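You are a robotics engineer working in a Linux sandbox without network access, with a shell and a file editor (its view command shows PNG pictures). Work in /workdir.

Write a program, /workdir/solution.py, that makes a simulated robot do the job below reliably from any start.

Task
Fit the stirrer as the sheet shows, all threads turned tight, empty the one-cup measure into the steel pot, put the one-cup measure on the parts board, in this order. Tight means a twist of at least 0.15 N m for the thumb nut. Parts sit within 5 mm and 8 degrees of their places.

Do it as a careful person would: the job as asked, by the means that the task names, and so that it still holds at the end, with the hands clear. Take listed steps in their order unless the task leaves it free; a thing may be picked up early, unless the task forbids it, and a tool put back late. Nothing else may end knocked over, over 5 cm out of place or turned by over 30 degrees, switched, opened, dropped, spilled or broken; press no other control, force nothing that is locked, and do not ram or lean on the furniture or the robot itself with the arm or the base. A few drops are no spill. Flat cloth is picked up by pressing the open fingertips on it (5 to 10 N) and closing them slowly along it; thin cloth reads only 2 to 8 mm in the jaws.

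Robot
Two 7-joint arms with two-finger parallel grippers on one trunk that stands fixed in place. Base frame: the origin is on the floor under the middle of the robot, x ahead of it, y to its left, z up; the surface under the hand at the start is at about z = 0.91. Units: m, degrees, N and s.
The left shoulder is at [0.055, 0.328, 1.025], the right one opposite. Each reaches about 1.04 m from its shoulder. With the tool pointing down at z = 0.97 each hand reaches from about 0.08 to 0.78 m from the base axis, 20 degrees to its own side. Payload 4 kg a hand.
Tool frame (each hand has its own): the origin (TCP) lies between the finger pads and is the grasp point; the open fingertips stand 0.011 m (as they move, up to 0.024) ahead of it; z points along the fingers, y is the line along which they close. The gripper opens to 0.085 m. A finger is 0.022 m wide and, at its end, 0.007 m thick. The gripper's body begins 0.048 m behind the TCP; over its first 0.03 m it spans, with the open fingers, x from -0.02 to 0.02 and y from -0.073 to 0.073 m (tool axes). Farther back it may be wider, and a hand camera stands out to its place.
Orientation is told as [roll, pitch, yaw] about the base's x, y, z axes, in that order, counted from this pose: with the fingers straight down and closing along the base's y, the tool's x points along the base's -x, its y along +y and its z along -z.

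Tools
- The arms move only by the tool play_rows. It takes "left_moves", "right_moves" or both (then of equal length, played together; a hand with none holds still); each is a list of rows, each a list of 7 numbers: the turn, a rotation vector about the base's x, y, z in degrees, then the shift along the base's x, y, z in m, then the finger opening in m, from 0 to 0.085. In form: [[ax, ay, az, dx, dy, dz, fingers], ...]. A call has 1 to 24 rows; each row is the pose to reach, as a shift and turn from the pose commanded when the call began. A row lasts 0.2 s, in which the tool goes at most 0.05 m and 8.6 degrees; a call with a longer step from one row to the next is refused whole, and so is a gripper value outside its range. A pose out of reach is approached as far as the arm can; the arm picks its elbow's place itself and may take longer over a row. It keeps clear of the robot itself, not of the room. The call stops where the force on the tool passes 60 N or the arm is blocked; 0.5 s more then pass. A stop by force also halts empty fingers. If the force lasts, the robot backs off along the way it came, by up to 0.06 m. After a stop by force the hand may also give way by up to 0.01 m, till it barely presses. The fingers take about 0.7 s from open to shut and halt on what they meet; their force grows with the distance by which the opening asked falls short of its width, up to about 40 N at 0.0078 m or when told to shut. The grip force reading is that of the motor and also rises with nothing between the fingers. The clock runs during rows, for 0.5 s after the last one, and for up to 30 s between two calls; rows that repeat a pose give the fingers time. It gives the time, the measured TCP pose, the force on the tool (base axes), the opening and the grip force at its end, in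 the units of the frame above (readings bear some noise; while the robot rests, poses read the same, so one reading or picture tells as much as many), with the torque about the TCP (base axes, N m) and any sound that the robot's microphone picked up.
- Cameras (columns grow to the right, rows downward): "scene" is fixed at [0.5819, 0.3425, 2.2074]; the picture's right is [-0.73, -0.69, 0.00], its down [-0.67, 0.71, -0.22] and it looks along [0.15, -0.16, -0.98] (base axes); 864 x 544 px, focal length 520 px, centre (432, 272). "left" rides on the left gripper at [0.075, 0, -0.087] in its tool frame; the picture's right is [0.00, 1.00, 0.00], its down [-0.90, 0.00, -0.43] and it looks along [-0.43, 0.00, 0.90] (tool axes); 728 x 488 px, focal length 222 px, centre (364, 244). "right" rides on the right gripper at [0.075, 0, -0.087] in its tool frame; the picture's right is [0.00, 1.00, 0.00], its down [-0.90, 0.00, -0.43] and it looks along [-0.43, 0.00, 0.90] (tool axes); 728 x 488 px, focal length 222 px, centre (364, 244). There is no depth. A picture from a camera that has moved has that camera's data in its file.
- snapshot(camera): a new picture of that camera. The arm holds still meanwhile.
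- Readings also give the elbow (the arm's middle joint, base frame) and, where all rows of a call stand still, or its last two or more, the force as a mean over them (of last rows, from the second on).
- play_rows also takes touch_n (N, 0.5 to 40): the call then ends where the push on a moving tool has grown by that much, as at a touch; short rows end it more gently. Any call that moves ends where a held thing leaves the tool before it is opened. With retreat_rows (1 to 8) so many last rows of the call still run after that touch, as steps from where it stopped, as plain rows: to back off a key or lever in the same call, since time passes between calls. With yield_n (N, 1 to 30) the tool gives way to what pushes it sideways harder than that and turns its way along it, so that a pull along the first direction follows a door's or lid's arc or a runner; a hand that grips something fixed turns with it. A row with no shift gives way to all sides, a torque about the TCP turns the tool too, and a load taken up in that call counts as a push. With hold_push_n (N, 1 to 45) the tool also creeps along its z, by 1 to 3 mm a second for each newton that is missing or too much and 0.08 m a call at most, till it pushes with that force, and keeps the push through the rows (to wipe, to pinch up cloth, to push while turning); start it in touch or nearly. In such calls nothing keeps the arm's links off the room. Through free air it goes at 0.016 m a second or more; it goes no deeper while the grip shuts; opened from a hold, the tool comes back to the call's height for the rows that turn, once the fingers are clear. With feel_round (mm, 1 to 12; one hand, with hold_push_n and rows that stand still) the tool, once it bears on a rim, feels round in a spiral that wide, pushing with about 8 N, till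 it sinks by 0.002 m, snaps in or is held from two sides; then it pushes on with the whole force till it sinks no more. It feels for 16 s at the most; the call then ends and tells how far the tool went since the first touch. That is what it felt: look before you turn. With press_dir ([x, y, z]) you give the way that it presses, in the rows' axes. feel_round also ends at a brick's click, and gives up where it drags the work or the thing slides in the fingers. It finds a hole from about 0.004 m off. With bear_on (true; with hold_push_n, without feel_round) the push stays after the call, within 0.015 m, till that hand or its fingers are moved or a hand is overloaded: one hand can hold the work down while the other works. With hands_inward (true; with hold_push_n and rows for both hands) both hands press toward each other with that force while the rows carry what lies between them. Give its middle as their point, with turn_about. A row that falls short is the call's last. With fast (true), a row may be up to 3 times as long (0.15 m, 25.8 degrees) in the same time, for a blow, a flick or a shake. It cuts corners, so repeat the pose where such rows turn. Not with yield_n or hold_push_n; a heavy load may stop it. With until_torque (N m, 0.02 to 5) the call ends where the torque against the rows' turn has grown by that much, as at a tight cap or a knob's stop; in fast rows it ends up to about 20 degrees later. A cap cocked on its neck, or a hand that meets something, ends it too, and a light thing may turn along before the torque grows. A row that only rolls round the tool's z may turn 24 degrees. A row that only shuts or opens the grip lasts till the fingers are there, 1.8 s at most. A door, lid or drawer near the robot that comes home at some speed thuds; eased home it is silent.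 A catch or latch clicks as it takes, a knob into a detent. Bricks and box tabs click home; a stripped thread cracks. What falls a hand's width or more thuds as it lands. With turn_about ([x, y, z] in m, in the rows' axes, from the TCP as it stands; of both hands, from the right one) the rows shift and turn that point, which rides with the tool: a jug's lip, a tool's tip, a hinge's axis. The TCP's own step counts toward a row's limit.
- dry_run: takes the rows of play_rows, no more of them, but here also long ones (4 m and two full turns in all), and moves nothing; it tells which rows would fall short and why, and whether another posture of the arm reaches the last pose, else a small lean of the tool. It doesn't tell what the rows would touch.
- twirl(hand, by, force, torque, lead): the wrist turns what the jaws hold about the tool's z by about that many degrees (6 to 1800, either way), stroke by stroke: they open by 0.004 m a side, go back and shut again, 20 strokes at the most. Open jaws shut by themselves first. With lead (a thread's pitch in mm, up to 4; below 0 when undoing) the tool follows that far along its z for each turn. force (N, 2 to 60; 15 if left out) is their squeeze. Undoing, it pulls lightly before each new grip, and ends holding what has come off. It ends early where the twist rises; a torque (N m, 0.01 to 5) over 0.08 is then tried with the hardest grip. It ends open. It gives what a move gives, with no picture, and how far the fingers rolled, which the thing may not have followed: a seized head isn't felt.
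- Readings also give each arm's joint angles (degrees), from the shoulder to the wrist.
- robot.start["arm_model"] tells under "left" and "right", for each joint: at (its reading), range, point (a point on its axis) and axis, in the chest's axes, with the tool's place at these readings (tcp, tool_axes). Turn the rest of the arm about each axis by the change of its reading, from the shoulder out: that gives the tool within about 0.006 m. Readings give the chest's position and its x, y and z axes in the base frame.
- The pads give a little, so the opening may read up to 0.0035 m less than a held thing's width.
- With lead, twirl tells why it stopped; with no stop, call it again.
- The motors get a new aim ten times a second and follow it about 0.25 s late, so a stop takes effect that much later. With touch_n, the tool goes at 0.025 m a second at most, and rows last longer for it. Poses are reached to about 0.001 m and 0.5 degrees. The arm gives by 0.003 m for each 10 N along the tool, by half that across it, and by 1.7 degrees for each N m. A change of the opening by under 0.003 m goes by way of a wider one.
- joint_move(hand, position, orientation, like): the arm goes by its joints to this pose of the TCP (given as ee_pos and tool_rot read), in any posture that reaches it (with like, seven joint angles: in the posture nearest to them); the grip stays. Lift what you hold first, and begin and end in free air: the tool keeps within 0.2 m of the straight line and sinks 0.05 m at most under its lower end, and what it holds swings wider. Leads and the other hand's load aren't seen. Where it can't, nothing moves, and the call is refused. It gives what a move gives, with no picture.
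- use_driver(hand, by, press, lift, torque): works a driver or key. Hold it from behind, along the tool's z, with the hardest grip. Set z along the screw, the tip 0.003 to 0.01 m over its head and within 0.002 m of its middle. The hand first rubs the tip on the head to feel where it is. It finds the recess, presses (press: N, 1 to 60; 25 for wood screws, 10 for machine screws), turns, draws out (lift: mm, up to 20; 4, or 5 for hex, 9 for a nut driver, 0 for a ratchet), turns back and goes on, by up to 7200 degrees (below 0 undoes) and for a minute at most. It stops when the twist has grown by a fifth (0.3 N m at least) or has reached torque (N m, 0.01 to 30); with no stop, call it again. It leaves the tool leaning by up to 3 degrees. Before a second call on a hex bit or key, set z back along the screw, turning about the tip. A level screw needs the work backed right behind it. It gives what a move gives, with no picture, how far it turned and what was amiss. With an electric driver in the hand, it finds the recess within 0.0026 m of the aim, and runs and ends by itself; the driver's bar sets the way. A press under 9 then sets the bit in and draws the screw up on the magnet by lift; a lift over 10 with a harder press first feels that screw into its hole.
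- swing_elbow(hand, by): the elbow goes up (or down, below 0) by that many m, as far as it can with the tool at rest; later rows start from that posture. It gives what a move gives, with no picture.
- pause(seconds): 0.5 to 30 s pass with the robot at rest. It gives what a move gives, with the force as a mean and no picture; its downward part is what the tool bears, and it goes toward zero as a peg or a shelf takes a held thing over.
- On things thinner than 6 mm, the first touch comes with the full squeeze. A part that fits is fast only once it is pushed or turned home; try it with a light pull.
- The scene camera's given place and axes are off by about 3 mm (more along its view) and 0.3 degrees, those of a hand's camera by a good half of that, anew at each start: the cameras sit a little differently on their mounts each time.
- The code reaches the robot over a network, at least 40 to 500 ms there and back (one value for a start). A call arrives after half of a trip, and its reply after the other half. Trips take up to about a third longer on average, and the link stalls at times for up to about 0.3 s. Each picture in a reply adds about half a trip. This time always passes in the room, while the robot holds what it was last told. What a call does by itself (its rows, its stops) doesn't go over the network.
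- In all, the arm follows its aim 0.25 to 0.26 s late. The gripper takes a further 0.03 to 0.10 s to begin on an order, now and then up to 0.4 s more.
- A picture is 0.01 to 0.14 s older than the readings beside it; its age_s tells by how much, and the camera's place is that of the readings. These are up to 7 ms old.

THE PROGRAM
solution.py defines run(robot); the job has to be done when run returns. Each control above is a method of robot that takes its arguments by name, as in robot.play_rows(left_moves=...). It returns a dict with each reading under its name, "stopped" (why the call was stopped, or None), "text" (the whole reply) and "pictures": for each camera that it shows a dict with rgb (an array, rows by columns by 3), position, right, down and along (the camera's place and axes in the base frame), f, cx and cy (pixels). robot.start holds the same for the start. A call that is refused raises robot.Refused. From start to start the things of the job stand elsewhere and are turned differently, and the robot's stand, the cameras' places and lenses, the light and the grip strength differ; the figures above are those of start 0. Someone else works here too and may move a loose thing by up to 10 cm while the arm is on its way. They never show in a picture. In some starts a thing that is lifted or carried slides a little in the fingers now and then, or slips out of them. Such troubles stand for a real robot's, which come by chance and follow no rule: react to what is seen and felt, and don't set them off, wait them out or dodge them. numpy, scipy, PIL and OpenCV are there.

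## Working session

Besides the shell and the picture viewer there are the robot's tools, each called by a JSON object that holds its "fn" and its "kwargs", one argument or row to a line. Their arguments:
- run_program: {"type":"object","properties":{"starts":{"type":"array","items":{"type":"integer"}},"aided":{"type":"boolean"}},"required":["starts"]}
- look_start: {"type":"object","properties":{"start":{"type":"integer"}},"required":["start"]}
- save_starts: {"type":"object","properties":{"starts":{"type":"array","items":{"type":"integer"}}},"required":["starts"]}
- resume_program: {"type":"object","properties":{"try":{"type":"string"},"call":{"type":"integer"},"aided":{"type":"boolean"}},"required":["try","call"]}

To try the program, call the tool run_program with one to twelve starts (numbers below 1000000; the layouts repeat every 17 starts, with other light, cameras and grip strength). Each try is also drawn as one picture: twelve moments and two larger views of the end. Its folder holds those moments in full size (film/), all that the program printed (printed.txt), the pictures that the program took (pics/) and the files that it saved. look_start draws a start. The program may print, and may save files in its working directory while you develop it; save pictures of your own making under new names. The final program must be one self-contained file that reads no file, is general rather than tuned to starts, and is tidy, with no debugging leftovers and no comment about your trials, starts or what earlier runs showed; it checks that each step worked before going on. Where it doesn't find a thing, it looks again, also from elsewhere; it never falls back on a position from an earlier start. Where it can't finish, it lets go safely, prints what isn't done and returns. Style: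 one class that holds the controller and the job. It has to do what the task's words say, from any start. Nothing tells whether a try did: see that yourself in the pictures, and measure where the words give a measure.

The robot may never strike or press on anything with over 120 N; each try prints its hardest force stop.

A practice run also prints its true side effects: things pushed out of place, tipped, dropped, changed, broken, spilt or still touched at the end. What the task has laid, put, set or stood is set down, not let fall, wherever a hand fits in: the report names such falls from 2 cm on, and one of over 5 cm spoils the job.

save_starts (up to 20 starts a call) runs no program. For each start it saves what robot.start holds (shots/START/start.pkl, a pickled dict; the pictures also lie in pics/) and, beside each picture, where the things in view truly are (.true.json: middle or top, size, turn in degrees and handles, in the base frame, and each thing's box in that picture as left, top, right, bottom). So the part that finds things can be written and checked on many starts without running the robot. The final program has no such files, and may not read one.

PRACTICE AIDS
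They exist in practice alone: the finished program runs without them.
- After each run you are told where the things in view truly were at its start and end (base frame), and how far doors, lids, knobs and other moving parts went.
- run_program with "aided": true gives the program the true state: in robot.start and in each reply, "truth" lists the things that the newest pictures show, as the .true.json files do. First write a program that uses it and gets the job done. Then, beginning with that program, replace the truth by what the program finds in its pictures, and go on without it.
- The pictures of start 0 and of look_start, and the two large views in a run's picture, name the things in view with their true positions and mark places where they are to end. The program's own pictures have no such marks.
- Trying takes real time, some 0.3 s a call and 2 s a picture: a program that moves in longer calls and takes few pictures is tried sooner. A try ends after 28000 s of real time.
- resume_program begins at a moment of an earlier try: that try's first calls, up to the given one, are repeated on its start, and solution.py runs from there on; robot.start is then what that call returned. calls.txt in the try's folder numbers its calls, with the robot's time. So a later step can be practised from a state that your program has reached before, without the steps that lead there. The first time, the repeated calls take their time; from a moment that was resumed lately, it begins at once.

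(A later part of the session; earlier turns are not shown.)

{"fn": "run_program", "kwargs": {
  "starts": [0,103,106,110,117,118],
  "aided": true
}}

```text
start 0: the program crashed; ended at 1351 s after 753 calls; force stops 0; side effects: none; picture: runs/034_start0/film.png
truly, at the start (base frame, m): stirring paddle middle [0.516, -0.01, 0.992], turned -48.0 degrees; stirrer bridge middle [0.576, -0.21, 0.934], turned -93.0 degrees; crank arm middle [0.458, -0.146, 0.94], turned -85.0 degrees; milk thermometer middle [0.474, -0.3, 0.98], turned -93.0 degrees; thumb nut middle [0.471, -0.228, 0.926], turned -93.0 degrees; one-cup measure middle [0.479, 0.244, 0.936], turned 26.0 degrees; steel pot middle [0.811, 0.066, 1.0], turned -64.0 degrees; parts board top [0.51, -0.135, 0.918], turned -93.0 degrees; parts board middle [0.51, -0.135, 0.939], turned -93.0 degrees; kitchen scale tare button middle [0.674, 0.38, 0.929], slid to -0.0 (shut 0.0, open 0.002); cooker oven dial middle [0.39, 0.63, 0.833], turned to 0.0 degrees (shut 0.0, open 260.0); glass measuring jug middle [0.757, -0.323, 0.968], turned -78.0 degrees; top left drawer unit drawer middle [0.622, 0.222, 0.779], slid to 0.0 (shut 0.0, open 0.475); kitchen scale middle [0.76, 0.435, 0.919], turned -90.0 degrees
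truly, at the end (base frame, m): stirring paddle middle [0.772, 0.146, 1.007], turned -46.0 degrees; stirrer bridge middle [0.772, 0.145, 1.046], turned 21.0 degrees; crank arm middle [0.782, 0.125, 1.085], turned -65.0 degrees; milk thermometer middle [0.847, 0.174, 1.014], turned -54.0 degrees; thumb nut middle [0.772, 0.146, 1.079], turned -40.0 degrees; one-cup measure middle [0.479, 0.244, 0.936], turned 26.0 degrees; steel pot middle [0.8, 0.059, 1.0], turned -72.0 degrees; parts board top [0.51, -0.135, 0.918], turned -93.0 degrees; short wooden spoon middle [0.76, 0.312, 0.918], turned 0.0 degrees; open sugar bag middle [0.955, 0.02, 0.979], turned -82.0 degrees; dial middle [0.945, 0.35, 0.958], turned to 0.0 degrees (shut 0.0, open 355.0); kitchen timer middle [0.945, 0.35, 0.927], turned -90.0 degrees; black dye cap middle [1.102, 0.201, 0.979], turned -80.0 degrees; pink dye cap middle [1.11, 0.154, 0.979], turned -80.0 degrees; purple dye cap middle [1.102, 0.107, 0.979], turned -80.0 degrees; short whisk middle [0.87, -0.072, 0.937], turned 2.0 degrees
truly, parts that move: kitchen scale tare button slides from 0 (shut) to 2 (open) mm: -0 at the start, -0 to -0 on the way, -0 at the end; cooker oven dial turns from 0 (shut) to 260 (open) degrees: 0 at the start, 0 to 0 on the way, 0 at the end; top left drawer unit drawer slides from 0 (shut) to 475 (open) mm: 0 at the start, 0 to 0 on the way, 0 at the end; dial turns from 0 (shut) to 355 (open) degrees: 0 at the start, 0 to 0 on the way, 0 at the end
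Traceback (most recent call last):
  File "solution.py", line 980, in run
    if RESUME is None: s.run()
                       ~~~~~^^
  File "solution.py", line 906, in run
    while steps and self.attempt(steps[0][0]):
                    ~~~~~~~~~~~~^^^^^^^^^^^^^
  File "solution.py", line 886, in attempt
    step()
    ~~~~^^
  File "solution.py", line 969, in wrapped
    try: return getattr(StirrerJob,n)(s)
                ~~~~~~~~~~~~~~~~~~~~~^^^
  File "solution.py", line 824, in fit_thermometer
    self.let_go(0.06)
    ~~~~~~~~~~~^^^^^^
  File "solution.py", line 506, in let_go
    self.rise(clear)
    ~~~~~~~~~^^^^^^^
  File "solution.py", line 228, in rise
    self.move((here + by * UP, tool), step=0.015)
    ~~~~~~~~~^^^^^^^^^^^^^^^^^^^^^^^^^^^^^^^^^^^^
  File "solution.py", line 200, in move
    stopped = self.follow(poses[1:] + poses[-1:], hand)
  File "solution.py", line 176, in follow
    stopped = self.call("play_rows", **{hand + "_moves": rows}, **options)["stopped"]
              ~~~~~~~~~^^^^^^^^^^^^^^^^^^^^^^^^^^^^^^^^^^^^^^^^^^^^^^^^^^^
  File "solution.py", line 930, in call
    if s.now['t']>1350: raise KeyError('dev time limit')
                        ^^^^^^^^^^^^^^^^^^^^^^^^^^^^^^^^
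KeyError: 'dev time limit'

start 103: the program ran to its end; ended at 1236 s after 980 calls; force stops 0; side effects: none; picture: runs/034_start103/film.png
truly, at the start (base frame, m): stirring paddle middle [0.522, 0.064, 0.992], turned -45.0 degrees; stirrer bridge middle [0.593, -0.133, 0.934], turned -90.0 degrees; crank arm middle [0.471, -0.075, 0.94], turned -82.0 degrees; milk thermometer middle [0.495, -0.228, 0.98], turned -90.0 degrees; thumb nut middle [0.488, -0.157, 0.926], turned -90.0 degrees; one-cup measure middle [0.497, 0.315, 0.936], turned -14.0 degrees; steel pot middle [0.811, 0.166, 1.0], turned -64.0 degrees; parts board top [0.523, -0.061, 0.918], turned -90.0 degrees; parts board middle [0.523, -0.061, 0.939], turned -90.0 degrees; kitchen scale tare button middle [0.674, 0.48, 0.929], slid to -0.0 (shut 0.0, open 0.002); top left drawer unit drawer middle [0.622, 0.322, 0.779], slid to 0.0 (shut 0.0, open 0.475); glass measuring jug middle [0.757, -0.223, 0.968], turned -78.0 degrees
truly, at the end (base frame, m): stirrer bridge middle [0.758, 0.245, 1.046], turned 21.0 degrees; milk thermometer middle [0.495, -0.228, 0.98], turned -90.0 degrees; thumb nut middle [0.757, 0.244, 1.079], turned -88.0 degrees; one-cup measure middle [0.497, 0.315, 0.936], turned -14.0 degrees; steel pot middle [0.792, 0.162, 1.0], turned -69.0 degrees; parts board top [0.523, -0.061, 0.918], turned -90.0 degrees; short wooden spoon middle [0.76, 0.412, 0.918], turned 0.0 degrees; open sugar bag middle [0.955, 0.12, 0.979], turned -82.0 degrees; short whisk middle [0.87, 0.028, 0.937], turned 2.0 degrees; kitchen scale tare button middle [0.674, 0.48, 0.929], slid to -0.0 (shut 0.0, open 0.002); dial middle [0.945, 0.45, 0.958], turned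 to 0.0 degrees (shut 0.0, open 355.0); kitchen timer middle [0.945, 0.45, 0.927], turned -90.0 degrees; milk bottle cap middle [0.849, -0.098, 1.158], turned -90.0 degrees; kitchen scale middle [0.76, 0.535, 0.919], turned -90.0 degrees; purple dye cap middle [1.102, 0.207, 0.979], turned -80.0 degrees; black dye cap middle [1.102, 0.301, 0.979], turned -80.0 degrees
truly, parts that move: kitchen scale tare button slides from 0 (shut) to 2 (open) mm: -0 at the start, -0 to -0 on the way, -0 at the end; top left drawer unit drawer slides from 0 (shut) to 475 (open) mm: 0 at the start, 0 to 0 on the way, 0 at the end; dial turns from 0 (shut) to 355 (open) degrees: 0 at the start, 0 to 0 on the way, 0 at the end
Trouble: the nut does not get tight.
Trouble: the fingers did not close properly on the nut.
Trouble: the fingers did not close properly on the nut.
Trouble: the fingers did not close properly on the nut.
Not done: tighten the nut; centre the stirrer; put the thermometer in; empty the measure into the pot; put the measure on the parts board.

start 106: the program crashed; ended at 1351 s after 1045 calls; force stops 0; side effects: stir nut is still touched; picture: runs/034_start106/film.png
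truly, at the start (base frame, m): stirring paddle middle [0.412, 0.014, 0.992], turned -42.0 degrees; stirrer bridge middle [0.494, -0.179, 0.934], turned -87.0 degrees; crank arm middle [0.369, -0.128, 0.94], turned -79.0 degrees; milk thermometer middle [0.401, -0.279, 0.98], turned -87.0 degrees; thumb nut middle [0.391, -0.208, 0.926], turned -87.0 degrees; one-cup measure middle [0.396, 0.307, 0.936], turned 159.0 degrees; steel pot middle [0.711, 0.116, 1.0], turned -64.0 degrees; parts board top [0.42, -0.111, 0.918], turned -87.0 degrees; kitchen scale tare button middle [0.574, 0.43, 0.929], slid to -0.0 (shut 0.0, open 0.002); parts board middle [0.42, -0.111, 0.939], turned -87.0 degrees; glass measuring jug middle [0.657, -0.273, 0.968], turned -78.0 degrees; short wooden spoon middle [0.66, 0.362, 0.918], turned 0.0 degrees; kitchen scale middle [0.66, 0.485, 0.919], turned -90.0 degrees; black pot trivet middle [0.67, 0.2, 0.919], turned -90.0 degrees; top left drawer unit drawer middle [0.522, 0.272, 0.779], slid to 0.0 (shut 0.0, open 0.475); milk bottle cap middle [0.749, -0.148, 1.158], turned -90.0 degrees
truly, at the end (base frame, m): stirring paddle middle [0.667, 0.201, 1.007], turned 105.0 degrees; stirrer bridge middle [0.667, 0.2, 1.046], turned 15.0 degrees; crank arm middle [0.67, 0.224, 1.085], turned 81.0 degrees; milk thermometer middle [0.401, -0.279, 0.98], turned -87.0 degrees; thumb nut middle [0.667, 0.201, 1.079], turned 107.0 degrees; one-cup measure middle [0.396, 0.307, 0.936], turned 159.0 degrees; steel pot middle [0.695, 0.108, 1.0], turned -75.0 degrees; parts board top [0.42, -0.111, 0.918], turned -87.0 degrees; short wooden spoon middle [0.66, 0.362, 0.918], turned 0.0 degrees; open sugar bag middle [0.855, 0.07, 0.979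], turned -82.0 degrees; orange bottle cap middle [0.693, -0.677, 1.085], turned 178.0 degrees; short whisk middle [0.77, -0.022, 0.937], turned 2.0 degrees; kitchen scale tare button middle [0.574, 0.43, 0.929], slid to -0.0 (shut 0.0, open 0.002); dial middle [0.845, 0.4, 0.958], turned to 0.0 degrees (shut 0.0, open 355.0); kitchen timer middle [0.845, 0.4, 0.927], turned -90.0 degrees; orange bottle cap middle [0.74, -0.616, 1.085], turned -128.0 degrees
truly, parts that move: kitchen scale tare button slides from 0 (shut) to 2 (open) mm: -0 at the start, -0 to -0 on the way, -0 at the end; top left drawer unit drawer slides from 0 (shut) to 475 (open) mm: 0 at the start, 0 to 0 on the way, 0 at the end; dial turns from 0 (shut) to 355 (open) degrees: 0 at the start, 0 to 0 on the way, 0 at the end
Trouble: the nut does not get tight.
Traceback (most recent call last):
  File "solution.py", line 980, in run
    if RESUME is None: s.run()
                       ~~~~~^^
  File "solution.py", line 906, in run
    while steps and self.attempt(steps[0][0]):
                    ~~~~~~~~~~~~^^^^^^^^^^^^^
  File "solution.py", line 886, in attempt
    step()
    ~~~~^^
  File "solution.py", line 969, in wrapped
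    try: return getattr(StirrerJob,n)(s)
                ~~~~~~~~~~~~~~~~~~~~~^^^
  File "solution.py", line 735, in tighten_nut
    twist = self.twist_up_to(0.21, 2.0)
  File "solution.py", line 715, in twist_up_to
    most = max(most, self.twist_nut(-step))
                     ~~~~~~~~~~~~~~^^^^^^^
  File "solution.py", line 955, in twist_nut
    if s.SPY: s.call('snapshot',camera='left')
              ~~~~~~^^^^^^^^^^^^^^^^^^^^^^^^^^
  File "solution.py", line 930, in call
    if s.now['t']>1350: raise KeyError('dev time limit')
                        ^^^^^^^^^^^^^^^^^^^^^^^^^^^^^^^^
KeyError: 'dev time limit'

start 110: the program crashed; ended at 1351 s after 967 calls; force stops 0; side effects: none; picture: runs/034_start110/film.png
truly, at the start (base frame, m): stirring paddle middle [0.452, -0.109, 0.992], turned -44.0 degrees; stirrer bridge middle [0.525, -0.305, 0.934], turned -89.0 degrees; crank arm middle [0.403, -0.248, 0.94], turned -81.0 degrees; milk thermometer middle [0.428, -0.401, 0.98], turned -89.0 degrees; thumb nut middle [0.421, -0.329, 0.926], turned -89.0 degrees; one-cup measure middle [0.469, 0.145, 0.936], turned 15.0 degrees; steel pot middle [0.761, 0.016, 1.0], turned -64.0 degrees; parts board top [0.454, -0.234, 0.918], turned -89.0 degrees; parts board middle [0.454, -0.234, 0.939], turned -89.0 degrees; kitchen scale tare button middle [0.624, 0.33, 0.929], slid to -0.0 (shut 0.0, open 0.002); glass measuring jug middle [0.707, -0.373, 0.968], turned -78.0 degrees; cooker oven dial middle [0.34, 0.58, 0.833], turned to 0.0 degrees (shut 0.0, open 260.0); kitchen scale middle [0.71, 0.385, 0.919], turned -90.0 degrees; short wooden spoon middle [0.71, 0.262, 0.918], turned 0.0 degrees; top left drawer unit drawer middle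 [0.572, 0.172, 0.779], slid to 0.0 (shut 0.0, open 0.475); milk bottle cap middle [0.799, -0.248, 1.158], turned -90.0 degrees
truly, at the end (base frame, m): stirrer bridge middle [0.712, 0.097, 1.046], turned 21.0 degrees; crank arm middle [0.7, 0.076, 1.085], turned -120.0 degrees; milk thermometer middle [0.428, -0.401, 0.98], turned -89.0 degrees; one-cup measure middle [0.469, 0.145, 0.936], turned 15.0 degrees; steel pot middle [0.744, 0.013, 1.0], turned -71.0 degrees; parts board top [0.454, -0.234, 0.918], turned -89.0 degrees; short wooden spoon middle [0.71, 0.262, 0.918], turned 0.0 degrees; open sugar bag middle [0.905, -0.03, 0.979], turned -82.0 degrees; short whisk middle [0.82, -0.122, 0.937], turned 2.0 degrees; kitchen scale tare button middle [0.624, 0.33, 0.929], slid to -0.0 (shut 0.0, open 0.002); dial middle [0.895, 0.3, 0.958], turned to 0.0 degrees (shut 0.0, open 355.0); kitchen timer middle [0.895, 0.3, 0.927], turned -90.0 degrees; kitchen scale middle [0.71, 0.385, 0.919], turned -90.0 degrees; milk bottle cap middle [0.799, -0.248, 1.158], turned -90.0 degrees; purple dye cap middle [1.052, 0.057, 0.979], turned -80.0 degrees; orange bottle cap middle [0.743, -0.777, 1.085], turned 178.0 degrees
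truly, parts that move: kitchen scale tare button slides from 0 (shut) to 2 (open) mm: -0 at the start, -0 to -0 on the way, -0 at the end; cooker oven dial turns from 0 (shut) to 260 (open) degrees: 0 at the start, 0 to 0 on the way, 0 at the end; top left drawer unit drawer slides from 0 (shut) to 475 (open) mm: 0 at the start, 0 to 0 on the way, 0 at the end; dial turns from 0 (shut) to 355 (open) degrees: 0 at the start, 0 to 0 on the way, 0 at the end
Trouble: the nut does not get tight.
Trouble: the fingers did not close properly on the nut.
Traceback (most recent call last):
  File "solution.py", line 886, in attempt
    step()
    ~~~~^^
  File "solution.py", line 969, in wrapped
    try: return getattr(StirrerJob,n)(s)
                ~~~~~~~~~~~~~~~~~~~~~^^^
  File "solution.py", line 735, in tighten_nut
    twist = self.twist_up_to(0.21, 2.0)
  File "solution.py", line 712, in twist_up_to
    self.close_on("nut")
    ~~~~~~~~~~~~~^^^^^^^
  File "solution.py", line 444, in close_on
    raise RuntimeError(f"the fingers did not close properly on the {name}")
RuntimeError: the fingers did not close properly on the nut

During handling of the above exception, another exception occurred:

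Traceback (most recent call last):
  File "solution.py", line 980, in run
    if RESUME is None: s.run()
                       ~~~~~^^
  File "solution.py", line 906, in run
    while steps and self.attempt(steps[0][0]):
                    ~~~~~~~~~~~~^^^^^^^^^^^^^
  File "solution.py", line 890, in attempt
    self.back_off()
    ~~~~~~~~~~~~~^^
  File "solution.py", line 897, in back_off
    self.rise(0.04)
    ~~~~~~~~~^^^^^^
  File "solution.py", line 228, in rise
    self.move((here + by * UP, tool), step=0.015)
    ~~~~~~~~~^^^^^^^^^^^^^^^^^^^^^^^^^^^^^^^^^^^^
  File "solution.py", line 200, in move
    stopped = self.follow(poses[1:] + poses[-1:], hand)
  File "solution.py", line 176, in follow
    stopped = self.call("play_rows", **{hand + "_moves": rows}, **options)["stopped"]
              ~~~~~~~~~^^^^^^^^^^^^^^^^^^^^^^^^^^^^^^^^^^^^^^^^^^^^^^^^^^^
  File "solution.py", line 930, in call
    if s.now['t']>1350: raise KeyError('dev time limit')
                        ^^^^^^^^^^^^^^^^^^^^^^^^^^^^^^^^
KeyError: 'dev time limit'

start 117: the program crashed; ended at 1351 s after 885 calls; force stops 0; side effects: stir nut is still touched; picture: runs/034_start117/film.png
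truly, at the start (base frame, m): stirring paddle middle [0.562, -0.033, 0.992], turned -43.0 degrees; stirrer bridge middle [0.638, -0.228, 0.934], turned -88.0 degrees; crank arm middle [0.514, -0.173, 0.94], turned -80.0 degrees; milk thermometer middle [0.542, -0.326, 0.98], turned -88.0 degrees; thumb nut middle [0.534, -0.254, 0.926], turned -88.0 degrees; one-cup measure middle [0.552, 0.246, 0.936], turned -134.0 degrees; steel pot middle [0.861, 0.066, 1.0], turned -64.0 degrees; parts board top [0.566, -0.158, 0.918], turned -88.0 degrees; parts board middle [0.566, -0.158, 0.939], turned -88.0 degrees; kitchen scale tare button middle [0.724, 0.38, 0.929], slid to -0.0 (shut 0.0, open 0.002); cooker oven dial middle [0.44, 0.63, 0.833], turned to 0.0 degrees (shut 0.0, open 260.0)
truly, at the end (base frame, m): stirrer bridge middle [0.808, 0.154, 1.046], turned 23.0 degrees; crank arm middle [0.803, 0.131, 1.085], turned -100.0 degrees; milk thermometer middle [0.542, -0.326, 0.98], turned -88.0 degrees; thumb nut middle [0.807, 0.154, 1.079], turned -51.0 degrees; one-cup measure middle [0.552, 0.246, 0.936], turned -134.0 degrees; steel pot middle [0.848, 0.065, 1.0], turned -67.0 degrees; parts board top [0.566, -0.158, 0.918], turned -88.0 degrees; short wooden spoon middle [0.81, 0.312, 0.918], turned 0.0 degrees; open sugar bag middle [1.005, 0.02, 0.979], turned -82.0 degrees; kitchen scale tare button middle [0.724, 0.38, 0.929], slid to -0.0 (shut 0.0, open 0.002); short whisk middle [0.92, -0.072, 0.937], turned 2.0 degrees; dial middle [0.995, 0.35, 0.958], turned to 0.0 degrees (shut 0.0, open 355.0); kitchen timer middle [0.995, 0.35, 0.927], turned -90.0 degrees; kitchen scale middle [0.81, 0.435, 0.919], turned -90.0 degrees; purple dye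 cap middle [1.152, 0.107, 0.979], turned -80.0 degrees; black dye cap middle [1.152, 0.201, 0.979], turned -80.0 degrees
truly, parts that move: kitchen scale tare button slides from 0 (shut) to 2 (open) mm: -0 at the start, -0 to -0 on the way, -0 at the end; cooker oven dial turns from 0 (shut) to 260 (open) degrees: 0 at the start, 0 to 0 on the way, 0 at the end; dial turns from 0 (shut) to 355 (open) degrees: 0 at the start, 0 to 0 on the way, 0 at the end
Trouble: the paddle did not reach the pot's floor.
Trouble: the bridge left the fingers.
Trouble: the nut does not get tight.
Traceback (most recent call last):
  File "solution.py", line 980, in run
    if RESUME is None: s.run()
                       ~~~~~^^
  File "solution.py", line 906, in run
    while steps and self.attempt(steps[0][0]):
                    ~~~~~~~~~~~~^^^^^^^^^^^^^
  File "solution.py", line 886, in attempt
    step()
    ~~~~^^
  File "solution.py", line 969, in wrapped
    try: return getattr(StirrerJob,n)(s)
                ~~~~~~~~~~~~~~~~~~~~~^^^
  File "solution.py", line 728, in tighten_nut
    if self.twist_up_to(0.31, 3.0) > 0.27:
       ~~~~~~~~~~~~~~~~^^^^^^^^^^^
  File "solution.py", line 715, in twist_up_to
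    most = max(most, self.twist_nut(-step))
                     ~~~~~~~~~~~~~~^^^^^^^
  File "solution.py", line 954, in twist_nut
    t=super().twist_nut(by); F=s.now['left_ft_force'][2]; z=s.pose()[0][2]
  File "solution.py", line 704, in twist_nut
    return np.mean([self.call("pause", seconds=0.5)["left_wrist_torque"][2] for _ in range(4)])
                    ~~~~~~~~~^^^^^^^^^^^^^^^^^^^^^^
  File "solution.py", line 930, in call
    if s.now['t']>1350: raise KeyError('dev time limit')
                        ^^^^^^^^^^^^^^^^^^^^^^^^^^^^^^^^
KeyError: 'dev time limit'

start 118: the program ran to its end; ended at 186 s after 96 calls; force stops 0; side effects: none; picture: runs/034_start118/film.png
truly, at the start (base frame, m): stirring paddle middle [0.553, 0.043, 0.992], turned -45.0 degrees; stirrer bridge middle [0.625, -0.153, 0.934], turned -90.0 degrees; crank arm middle [0.503, -0.095, 0.94], turned -82.0 degrees; milk thermometer middle [0.527, -0.248, 0.98], turned -90.0 degrees; thumb nut middle [0.52, -0.177, 0.926], turned -90.0 degrees; one-cup measure middle [0.555, 0.357, 0.936], turned -129.0 degrees; steel pot middle [0.861, 0.166, 1.0], turned -64.0 degrees; parts board top [0.554, -0.082, 0.918], turned -90.0 degrees; parts board middle [0.554, -0.082, 0.939], turned -90.0 degrees; kitchen scale tare button middle [0.724, 0.48, 0.929], slid to -0.0 (shut 0.0, open 0.002)
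truly, at the end (base frame, m): stirring paddle middle [0.822, 0.251, 1.007], turned -63.0 degrees; stirrer bridge middle [0.822, 0.251, 1.046], turned 27.0 degrees; crank arm middle [0.533, -0.093, 0.93], turned -91.0 degrees; milk thermometer middle [0.527, -0.248, 0.98], turned -90.0 degrees; thumb nut middle [0.52, -0.177, 0.926], turned -90.0 degrees; one-cup measure middle [0.555, 0.357, 0.936], turned -129.0 degrees; steel pot middle [0.861, 0.166, 1.0], turned -64.0 degrees; parts board top [0.554, -0.082, 0.918], turned -90.0 degrees; parts board middle [0.554, -0.082, 0.939], turned -90.0 degrees; orange bottle cap middle [0.843, -0.627, 1.085], turned 178.0 degrees
truly, parts that move: kitchen scale tare button slides from 0 (shut) to 2 (open) mm: -0 at the start, -0 to -0 on the way, -0 at the end; dial turns from 0 (shut) to 355 (open) degrees: 0 at the start, 0 to 0 on the way, 0 at the end; top left drawer unit drawer slides from 0 (shut) to 475 (open) mm: 0 at the start, 0 to 0 on the way, 0 at the end
Trouble: the crank left the fingers.
Trouble: the crank is not to be seen.
Trouble: the crank is not to be seen.
Trouble: the crank is not to be seen.
Not done: put the crank on; start the thumb nut; run the nut down; tighten the nut; centre the stirrer; put the thermometer in; empty the measure into the pot; put the measure on the parts board.
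```

```bash
cd /workdir; ls; ls runs | tail -20; wc -l dev/job.py; cat dev/lg.sh; cat dev/mk2.sh; cat dev/x1.py
```

```text
dev
pics
runs
shots
solution.py
start0
029_start106
029_start109
029_start110
029_start113
029_start117
029_start118
030_start0
030_start104
030_start109
031_start104
031_start109
032_start104
032_start109
033_start109
034_start0
034_start103
034_start106
034_start110
034_start117
034_start118
914 dev/job.py
#!/bin/bash
# lg.sh run from-regex to-regex : compact log
sed -n "/$2/,/${3:-ZZZZ}/p" /workdir/runs/$1/log.txt | grep -v ' PIC ' | grep -v '^ #[0-9]* move<travel' | sed 's/<[a-z_<]* / /; s/  */ /g; s/\[ /[/g; s/ tl0.0//; s/ tl0 / /' | cut -c1-${4:-170}
#!/bin/bash
cat /workdir/dev/job.py /workdir/dev/h2.py $1 > /workdir/solution.py

Dev.SPY=True
```

```bash
cd /workdir; sed -n 1,420p dev/job.py
```

```text
"""Fits a pot stirrer, empties a measuring cup into the pot and puts the cup on the parts board.

The left arm does the work and the right one lends its camera. Things are found by matching their
outlines in the pictures, are measured again in the fingers and are set down by touch.
A pose is a place and a matrix of axes in the base frame; lengths are in m, angles in degrees.
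"""
from contextlib import suppress

import cv2
import numpy as np
from scipy.spatial.transform import Rotation


def vec(*values):
    return np.array(values, float)


def length(v):
    return float(np.linalg.norm(v))


def turn(rotvec):
    return Rotation.from_rotvec(np.array(rotvec, float), degrees=True).as_matrix()


def turn_of(matrix):
    return Rotation.from_matrix(matrix).as_rotvec(degrees=True)


def yaw(angle):
    return turn([0, 0, angle])


def heading(angle):
    return yaw(angle)[:, 0]


def bearing(v):
    return float(np.degrees(np.arctan2(v[1], v[0])))


def wrap(angle, period=360.0):
    return (angle + period / 2) % period - period / 2


def at_height(place, z):
    return vec(place[0], place[1], z)


def lean(azimuth, tilt):
    """Tool axes with the fingers leaning by tilt toward azimuth and the camera on top."""
    return yaw(azimuth) @ turn([0, 180 - tilt, 0]) @ yaw(180)


def azimuth_of(tool):
    return wrap(bearing(tool[:, 1]) + 90)


# An outline has one row a point: place, counter-clockwise tangent, shade of the inside, depth of the side below.
DARK, BRIGHT, ANY = 1, -1, 0


def ring(radius, z=0.0, shade=ANY, depth=0.0, x=0.0, n=36, gap=0.0):
    a = np.radians(np.linspace(gap, 360 - gap, 2 * n + 1)[1::2])
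    return np.c_[x + radius * np.cos(a), radius * np.sin(a), 0 * a + z, -np.sin(a), np.cos(a), 0 * a, 0 * a + shade, 0 * a + depth]


def line(a, b, shade=ANY, depth=0.0, n=10):
    a, b = vec(*a), vec(*b)
    return np.c_[np.linspace(a, b, n), np.tile([*(b - a) / length(b - a), shade, depth], (n, 1))]


def sides(a, b, *more):
    """The line from a to b and its mirror image about the x axis."""
    return np.r_[line(a, b, *more), line(vec(1, -1, 1) * b, vec(1, -1, 1) * a, *more)]


def placed(outline, place, axes):
    return np.c_[outline[:, :3] @ axes.T + place, outline[:, 3:6] @ axes.T, outline[:, 6:]]


def repeated(outline, times):
    return np.concatenate([placed(outline, np.zeros(3), yaw(360 * k / times)) for k in range(times)])


def hexagon(across, z=0.0):
    return repeated(line([across / 2, -across / 6, z], [across / 2, across / 6, z], n=3), 6)


UP = vec(0, 0, 1)
OPEN = 0.085
FINGERS_DOWN = np.diag([-1.0, 1.0, -1.0])
SHOULDER, WRIST_TO_TCP, LONGEST, SHORTEST = vec(0.055, 0.328, 1.025), 0.3095, 0.705, 0.30
RIGHT_PARK = vec(0.42, -0.64, 1.18), lean(-15, 45)

# A hand camera in its tool frame: its place, and its right, down and along as columns.
MOUNT_AT = vec(0.075, 0, -0.0874)
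MOUNT_AXES = np.array([[0, -0.90276, -0.43016], [1, 0, 0], [0, -0.43016, 0.90276]])
# Edges of one half of the open gripper as its camera sees them (tool frame, from and to).
GRIPPER_EDGES = 1e-3 * np.array([
    [11.05, -47.88, 6.81, 11.08, -42.20, 6.70], [8.99, -40.66, 6.21, -9.02, -42.66, 10.54],
    [-11.04, -42.75, 8.31, -11.01, -42.63, -25.04], [19.38, -29.13, -49.72, 19.37, -19.97, -60.38],
    [17.40, -13.04, -53.12, 17.37, -7.29, -53.11], [16.91, -6.22, -53.03, 16.96, -1.75, -54.27],
    [13.47, -68.55, -67.46, 13.43, -71.66, -43.46], [19.60, -26.61, -70.00, 19.94, -36.78, -58.01],
    [6.21, -67.10, -32.76, 6.20, -61.87, -30.83]])

# Heights of the work: the counter and board, and the pot with the stirrer's parts seated.
COUNTER = 0.91
BOARD_TOP = COUNTER + 0.008
POT_FLOOR, RIM, BRIDGE_TOP, SHAFT_TOP = COUNTER + vec(0.023, 0.136, 0.146, 0.152)
CRANK_TOP, STUD_TOP, NUT_TOP, DIAL_TOP = COUNTER + vec(0.161, 0.171, 0.177, 0.166)
# Lengths of the parts: the crank from hole to knob, the bridge between its holes, the thermometer, the cup.
CRANK_ARM, HOLE_SPACING, STEM, CUP_RADIUS, CUP_HEIGHT = 0.0455, 0.08, 0.123, 0.0388, 0.052

# For each thing: its outline, the turn after which that looks the same (0: any), and the height of its origin.
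SHAPES = {
    "pot": (ring(0.1045, n=72), 0, RIM),
    "pot handle": (sides([0.16, -0.01, -0.01], [0.28, -0.01, 0.012], ANY, 0, 16), 360, RIM),
    "board": (repeated(np.r_[line([-0.19, -0.105, 0], [0.19, -0.105, 0], n=20),
                             line([0.2, -0.09, 0], [0.2, 0.09, 0], n=12)], 2), 180, BOARD_TOP),
    "paddle": (repeated(np.r_[sides([0.018, -0.002, 0.01], [0.082, -0.002, 0.01], BRIGHT, 0.01, 7),
                              line([0.087, -0.0005, 0.01], [0.087, 0.0005, 0.01], BRIGHT, n=2)], 4), 90, BOARD_TOP),
    "shaft": (np.r_[ring(0.0062, n=16), ring(0.0043, 0.003, DARK, n=16), ring(0.0022, 0.019, BRIGHT, n=16)], 0, SHAFT_TOP),
    "bridge": (repeated(np.r_[line([-0.105, -0.0169, 0], [0.105, -0.0169, 0], DARK, 0.01, 22),
                              line([0.1174, -0.009, 0], [0.1174, 0.009, 0], DARK, n=5)], 2), 180, BOARD_TOP + 0.026),
    "crank": (np.r_[sides([-0.0515, -0.0116, 0], [-0.0175, -0.0102, 0], ANY, 0.006, 10), ring(0.0113, 0.031, n=20),
                    placed(hexagon(0.0089), vec(-CRANK_ARM, 0, 0), np.eye(3))], 360, BOARD_TOP + 0.008),
    "nut": (ring(0.0125, shade=DARK, depth=0.014), 0, BOARD_TOP + 0.016),
    "stud": (ring(0.0022, shade=BRIGHT, n=16), 0, STUD_TOP),
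    "thermometer": (np.r_[ring(0.0182, n=36), ring(0.0015, 0.0, DARK, n=12)], 0, BOARD_TOP + STEM),
    "cup": (np.r_[ring(CUP_RADIUS, n=40, gap=25), sides([0.05, -0.0074, -0.002], [0.11, -0.0093, -0.002], ANY, 0, 10),
                  line([0.126, -0.002, -0.002], [0.126, 0.002, -0.002], n=3)], 360, COUNTER + CUP_HEIGHT),
}
# For each grip: the point aimed at (thing's frame), how far that lies ahead of the TCP, opening before, width held.
GRIPS = {
    "paddle": (vec(0, 0, 0.102), 0.0, 0.05, 0.0125),
    "bridge": (vec(0, 0, 0.009), 0.0, 0.06, 0.034),
    "crank": (vec(0, 0, 0.030), 0.0078, 0.045, 0.0225),
    "nut": (vec(0, 0, 0.0075), 0.0093, 0.045, 0.0255),
    "thermometer": (vec(0, 0, 0.002), 0.0112, 0.06, 0.038),
    "cup": (vec(0.068, 0, 0), 0.0, 0.045, 0.018),
}


class StirrerJob:
    def __init__(self, robot):
        self.robot = robot
        self.now = robot.start
        self.opening = {"left": OPEN, "right": OPEN}
        self.mount = {hand: (MOUNT_AT, MOUNT_AXES) for hand in self.opening}
        self.held = None  # name, place and axes in the tool frame
        self.taken_at = None  # the tool's pose at the last grip
        self.cup = vec(0.48, 0.28, 0)  # the middle of where the cup is looked for
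        self.pot = self.handle = self.board = self.shaft = self.hex = self.hole = None

    # ---------------------------------------------------------------- arms

    def call(self, name, **args):
        reply = getattr(self.robot, name)(**args)
        if "left_ee_pos" in reply:
            self.now = reply
        return reply

    def pose(self, hand="left"):
        axes = Rotation.from_euler("xyz", self.now[hand + "_tool_rot"], degrees=True).as_matrix() @ FINGERS_DOWN
        return vec(*self.now[hand + "_ee_pos"]), axes

    def follow(self, poses, hand="left", **options):
        """Plays poses (place, axes and, if it changes, the opening), one a row. Tells why it stopped, if it did."""
        place, axes = self.pose(hand)
        for first in range(0, len(poses), 24):
            rows = []
            for pose in poses[first:first + 24]:
                self.opening[hand] = pose[2] if len(pose) > 2 else self.opening[hand]
                rows.append([float(v) for v in (*turn_of(pose[1] @ axes.T), *(pose[0] - place), self.opening[hand])])
            stopped = self.call("play_rows", **{hand + "_moves": rows}, **options)["stopped"]
            if self.held and self.now["left_gripper_width"] < GRIPS[self.held[0]][3] / 2:
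                name, self.held = self.held[0], None
                raise RuntimeError(f"the {name} left the fingers")
            if stopped:
                return stopped
            place, axes = pose[:2]
        return None

    @staticmethod
    def path(start, end, step=0.035, swing=7.0):
        """Eased poses from start to end; the hand never swings round through pointing at the robot."""
        around = azimuth_of(end[1]) - azimuth_of(start[1])
        spin = turn_of(yaw(-around) @ end[1] @ start[1].T)
        n = int(np.ceil(max(length(end[0] - start[0]) / step, length(spin + around * UP) / swing, 1)))
        speed = np.ones(n) if n < 3 else np.r_[0.35, 0.7, np.ones(n - 2), 0.7, 0.35]
        return [(start[0] + k * (end[0] - start[0]), yaw(k * around) @ turn(k * spin) @ start[1])
                for k in np.cumsum(speed) / speed.sum()]

    def move(self, *stops, hand="left", step=0.035):
        """Goes through free air by way of these poses."""
        poses = [self.pose(hand)]
        for stop in stops:
            poses += self.path(poses[-1], stop, step)
        stopped = self.follow(poses[1:] + poses[-1:], hand)
        if stopped or length(self.pose(hand)[0] - stops[-1][0]) > 0.01:
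            raise RuntimeError(f"the {hand} hand did not get where it should ({stopped or 'out of reach'})")

    def travel(self, place, axes, over=COUNTER + 0.25):
        """Goes up, across at that height or more, and down."""
        here, tool = self.pose()
        up, down = at_height(here, max(here[2], over)), at_height(place, max(place[2], over))
        self.move((up, tool), (down, axes), (place, axes), step=0.025 if self.held else 0.04)

    def settle(self, place, axes, point=np.zeros(3)):
        """Brings a point that rides with the tool exactly to where this pose has it, each time from above."""
        self.move((place, axes))
        for gain in (0.7, 0.6, 0.5, 0.5):
            here, tool = self.pose()
            miss = place + axes @ point - here - tool @ point
            if length(miss[:2]) < 0.0005 and abs(miss[2]) < 0.0015:
                break
            self.follow([(here + gain * miss + 0.003 * UP, tool)] * 2 + [(here + gain * miss, tool)] * 3)

    def lower(self, depth, force=3.0, step=0.001):
        """Goes straight down by depth at the most. Tells whether it touched something."""
        here, tool = self.pose()
        drops = np.linspace(0, depth, int(np.ceil(depth / step)) + 1)[1:]
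        return bool(self.follow([(here - drop * UP, tool) for drop in drops], touch_n=force))

    def rise(self, by):
        here, tool = self.pose()
        self.move((here + by * UP, tool), step=0.015)

    def press(self, force):
        self.follow([self.pose()] * 8, hold_push_n=force, press_dir=[0, 0, -1])

    def fingers(self, opening):
        if opening:
            self.held = None
        self.follow([(*self.pose(), opening)])
        return self.now["left_gripper_width"]

    def change_posture(self, hand, place, axes, like):
        angles = Rotation.from_matrix(axes @ FINGERS_DOWN).as_euler("xyz", degrees=True)
        self.call("joint_move", hand=hand, position=place.tolist(), orientation=angles.tolist(), like=like)

    @staticmethod
    def stretch(place, axes):
        return length(place - WRIST_TO_TCP * axes[:, 2] - SHOULDER)

    def tilt_for(self, place, azimuth, least=40):
        """The steepest lean of the tool with which the left arm reaches this place."""
        return next((tilt for tilt in range(least, 60, 2) if self.stretch(place, lean(azimuth, tilt)) < LONGEST), 60)

    def outward(self, place):
        return bearing(place - SHOULDER)

    # ---------------------------------------------------------------- pictures

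    def view(self, picture, camera):
        axes = Rotation.from_matrix(np.stack([picture["right"], picture["down"], picture["along"]], 1)).as_matrix()
        view = {"at": vec(*picture["position"]), "axes": axes, "f": picture["f"],
                "centre": vec(picture["cx"], picture["cy"]), "rgb": np.asarray(picture["rgb"], np.float32)[..., :3]}
        view["free"] = np.ones(view["rgb"].shape[:2], np.uint8)
        if camera in self.mount:
            tool = Rotation.from_matrix(axes @ MOUNT_AXES.T).as_matrix()
            tcp = view["at"] - tool @ MOUNT_AT
            view.update(tcp=tcp, tool=tool, at=tcp + tool @ self.mount[camera][0], axes=tool @ self.mount[camera][1])
            self.hide_gripper(view, self.now[camera + "_gripper_width"])
        return view

    def hide_gripper(self, view, width):
        def box(x, ys, zs):
            return [(a, b, c) for a in (-x, x) for b in ys for c in zs]

        tip = np.interp(width, [0.025, 0.04, 0.06, 0.078, 0.085], [0.025, 0.023, 0.0195, 0.0145, 0.012])
        pad = width / 2 - 0.0005
        for part in (box(0.0115, (pad, pad + 0.009), (tip, tip - 0.04)) + box(0.0115, (pad + 0.016,), (tip - 0.028,)),
                     box(0.018, (pad + 0.003, pad + 0.021), (tip - 0.045, tip - 0.05))
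                     + box(0.021, (0.016, 0.043 + 0.4 * width), (-0.07,)),
                     box(0.021, (0, 0.03), (-0.052, -0.08))):
            for side in (1, -1):
                corners = self.project(view, view["tcp"] + np.array(part) * [1, side, 1] @ view["tool"].T)
                cv2.fillConvexPoly(view["free"], cv2.convexHull(np.round(corners).astype(np.int32)), 0)

    def look(self, camera="left"):
        return self.view(self.call("snapshot", camera=camera)["pictures"][camera], camera)

    @staticmethod
    def project(view, points):
        local = (points - view["at"]) @ view["axes"]
        return local[..., :2] / np.maximum(local[..., 2:], 1e-3) * view["f"] + view["centre"] - 0.5

    def sample(self, view, points):
        """The picture's colours at a grid of points, and which of them are in plain view."""
        at = self.project(view, points).astype(np.float32)
        return (cv2.remap(view["rgb"], at, None, cv2.INTER_LINEAR, borderMode=cv2.BORDER_REPLICATE),
                cv2.remap(view["free"], at, None, cv2.INTER_NEAREST))

    @staticmethod
    def grid(centre, cells, cell):
        x, y = np.meshgrid(*2 * [cell * np.arange(-cells, cells + 1)], indexing="ij")
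        return centre + np.dstack([x, y, 0 * x])

    def edge_field(self, view, points):
        """Over a level grid: the edges' direction (doubled, and toward the bright side), and what is in view."""
        rgb, free = self.sample(view, points)
        light = cv2.GaussianBlur(np.log(rgb + 25), None, 1.0)
        dx, dy = np.gradient(light, axis=(0, 1))
        power = (dx * dx + dy * dy).mean(2) + 0.02 ** 2
        field = [(dx * dx - dy * dy).mean(2) / power, (2 * dx * dy).mean(2) / power,
                 dx.mean(2) / np.sqrt(power), dy.mean(2) / np.sqrt(power), 0 * power + 1]
        return np.dstack(field).astype(np.float32) * cv2.erode(free, np.ones((3, 3)))[..., None]

    def search(self, view, name, around, reach):
        """The few places within reach and angles at which a thing's outline matches best: match (0 to 1), place, angle."""
        outline, period, _ = SHAPES[name]
        size = np.linalg.norm(outline[:, :2], axis=1).max()
        cell = max(1.1 * length(view["at"] - around) / view["f"], size / 100)
        cells, margin = int(reach / cell) + 1, int(size / cell) + 2
        levels, level_of = np.unique(np.round(outline[:, 2] / 0.005) * 0.005, return_inverse=True)
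        fields = [self.edge_field(view, self.grid(around + z * UP, cells + margin, cell)) for z in levels]
        best, best_angle = np.full((2, 2 * cells + 1, 2 * cells + 1), -1.0)
        for angle in np.arange(0, period, np.degrees(2 * cell / size)) if period else [0.0]:
            points, total = placed(outline, np.zeros(3), yaw(angle)), 0
            for (x, y, _, ty, tx, _, shade, _), level in zip(points, level_of):
                nx, ny = tx, -ty
                match = [0, 0, shade * nx, shade * ny, 0] if shade else [nx * nx - ny * ny, 2 * nx * ny, 0, 0, 0]
                i, j = margin + round(x / cell), margin + round(y / cell)
                total += cv2.transform(fields[level][i:i + 2 * cells + 1, j:j + 2 * cells + 1], vec(match, [0, 0, 0, 0, 1]))
            score = total[..., 0] / np.maximum(np.sqrt(total[..., 1] * len(points)), 0.5 * len(points))
            best, best_angle = np.maximum(best, score), np.where(score > best, angle, best_angle)
        peaks = np.argwhere(best == cv2.dilate(best, np.ones((9, 9))))
        return [(best[i, j], around + cell * vec(i - cells, j - cells, 0), float(best_angle[i, j]))
                for i, j in peaks[np.argsort(-best[tuple(peaks.T)])[:6]]]

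    def edges_near(self, view, outline, reach):
        """For each point of an outline, the strongest step of the picture across it within reach pixels."""
        at = self.project(view, outline[:, :3])
        along = self.project(view, outline[:, :3] + 1e-4 * outline[:, 3:6]) - at
        along /= np.linalg.norm(along, axis=1, keepdims=True) + 1e-12
        normal = np.c_[-along[:, 1], along[:, 0]]
        s = np.arange(-reach - 1.0, reach + 1.01, 0.25)
        across = at[:, None] + s[:, None] * normal[:, None]
        profile = sum(cv2.remap(view["rgb"], (across + k * along[:, None]).astype(np.float32), None, cv2.INTER_CUBIC,
                                borderMode=cv2.BORDER_REPLICATE) for k in (-1, 0, 1)) / 3
        rise, shade = profile[:, 6:] - profile[:, :-6], outline[:, 6:7]
        rise = np.where(shade == ANY, np.sqrt((rise ** 2).mean(2)), rise.mean(2) * shade)
        k, i = rise[:, 1:-1].argmax(1) + 1, np.arange(len(at))
        a, b, c = rise[i, k - 1], rise[i, k], rise[i, k + 1]
        offset = s[k + 3] + 0.25 * np.clip(0.5 * (a - c) / np.minimum(a - 2 * b + c, -1e-9), -1, 1)
        free = cv2.remap(view["free"], at[None].astype(np.float32), None, cv2.INTER_NEAREST)[0] > 0
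        return at + offset[:, None] * normal, normal, np.where((b >= a) & (b >= c) & (b > 0), b, 0.0), free

    def fit(self, view, outline, place, axes, shift, spin, reaches=(5, 3, 2, 1.5), strong=15.0):
        """Shifts and turns an outline, by about that much along and about each axis, till it lies on the edges seen.

        Gives its pose and the share of its visible points that met an edge."""
        points = placed(outline, place, axes)
        facing = (np.cross(points[:, 3:6], axes[:, 2]) * (view["at"] - points[:, :3])).sum(1) > 0
        outline = outline - np.outer(facing * outline[:, 7], np.eye(8)[2])

        def pose(x):
            return place + x[:3] * shift, turn(x[3:6] * spin) @ axes

        def miss(x):
            at = self.project(view, placed(outline, *pose(x))[:, :3])
            return ((at - target) * normal).sum(1) + 0.2 * x[6] * outline[:, 6]

        x = np.zeros(7)
        for reach in reaches:
            target, normal, strength, free = self.edges_near(view, placed(outline, *pose(x)), reach)
            for _ in range(4):
                r = miss(x)
                slope = np.stack([miss(x + 1e-3 * e) - r for e in np.eye(7)], 1) / 1e-3
                weight = 4 * free * np.clip(strength / strong, 0, 1) ** 2 / (1 + (4 * r / reach) ** 2)
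                x = x - np.linalg.solve(slope.T * weight @ slope + np.eye(7), slope.T * weight @ r + x)
        met = free & (abs(miss(x)) < 0.8) & (strength > strong / 3)
        return *pose(x), met.sum() / max(free.sum(), 0.3 * len(free))

    def calibrate(self, hand):
        """Finds how a camera sits on its mount from the outline of the open gripper."""
        half = np.concatenate([line(e[:3] - MOUNT_AT, e[3:] - MOUNT_AT, BRIGHT) for e in GRIPPER_EDGES])
        view = self.look(hand)
        view.update(at=np.zeros(3), axes=MOUNT_AXES, free=np.ones_like(view["free"]))
        outline = np.r_[half, half * [1, -1, 1, -1, 1, -1, 1, 1]]
        place, axes, share = self.fit(view, outline, np.zeros(3), np.eye(3), 0.002, 0.15, (12, 8, 4, 2, 1.5), 25.0)
        if share > 0.6:
            self.mount[hand] = (MOUNT_AT - axes.T @ place, axes.T @ MOUNT_AXES)
        return share > 0.6

    def red_knob(self, view, around, reach):
        """Where the crank's red knob stands, if within reach of a place."""
        points = self.grid(around + 0.031 * UP, int(reach / 0.001) + 40, 0.001)
        rgb, free = self.sample(view, points)
        red = ((rgb[..., 0] > 1.9 * rgb[..., 1:].max(2) + 10) & (free > 0)).astype(np.float32)
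        score = cv2.GaussianBlur(red, None, 7) - cv2.GaussianBlur(red, None, 20)
        score[np.linalg.norm((points - around)[..., :2], axis=2) > reach] = 0
        return at_height(points[np.unravel_index(score.argmax(), score.shape)], around[2]) if score.max() > 0.15 else None

    def find(self, name, view, around, reach, rise=0.004, least=0.45):
        """A thing's place and angle, if it is seen within reach of a place and at about that height."""
        if name == "crank":
            around, reach = self.red_knob(view, around, reach + 0.005), 0.008
            if around is None:
                return None
        outline, period, _ = SHAPES[name]
        found = []
        for match, place, angle in self.search(view, name, around, reach):
            place, axes, share = self.fit(view, outline, place, yaw(angle), vec(0.003, 0.003, rise), vec(0, 0, 3 * bool(period)))
            if name not in ("bridge", "nut") or self.is_black(view, placed(outline * 0.6, place, axes)[:, :3]):
                found.append((match, share, place, axes))
        match, share, place, axes = max(found, key=lambda f: f[0] + f[1], default=(0, 0, around, np.eye(3)))
        if 0 < abs(place[2] - around[2]) < 0.0045:
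            place = view["at"] + (place - view["at"]) * (around[2] - view["at"][2]) / (place[2] - view["at"][2])
        self.note(name, place, axes, match, share)
        return (place, bearing(axes[:, 0])) if min(match, share) > least else None

    def is_black(self, view, points):
        rgb, free = self.sample(view, points[None])
        red, _, blue = np.median(rgb[free > 0], 0) if free.any() else (255, 255, 255)
        return red < 1.5 * blue + 10 and red < 0.65 * np.percentile(view["rgb"][..., 0], 90)

    def note(self, *what):
```

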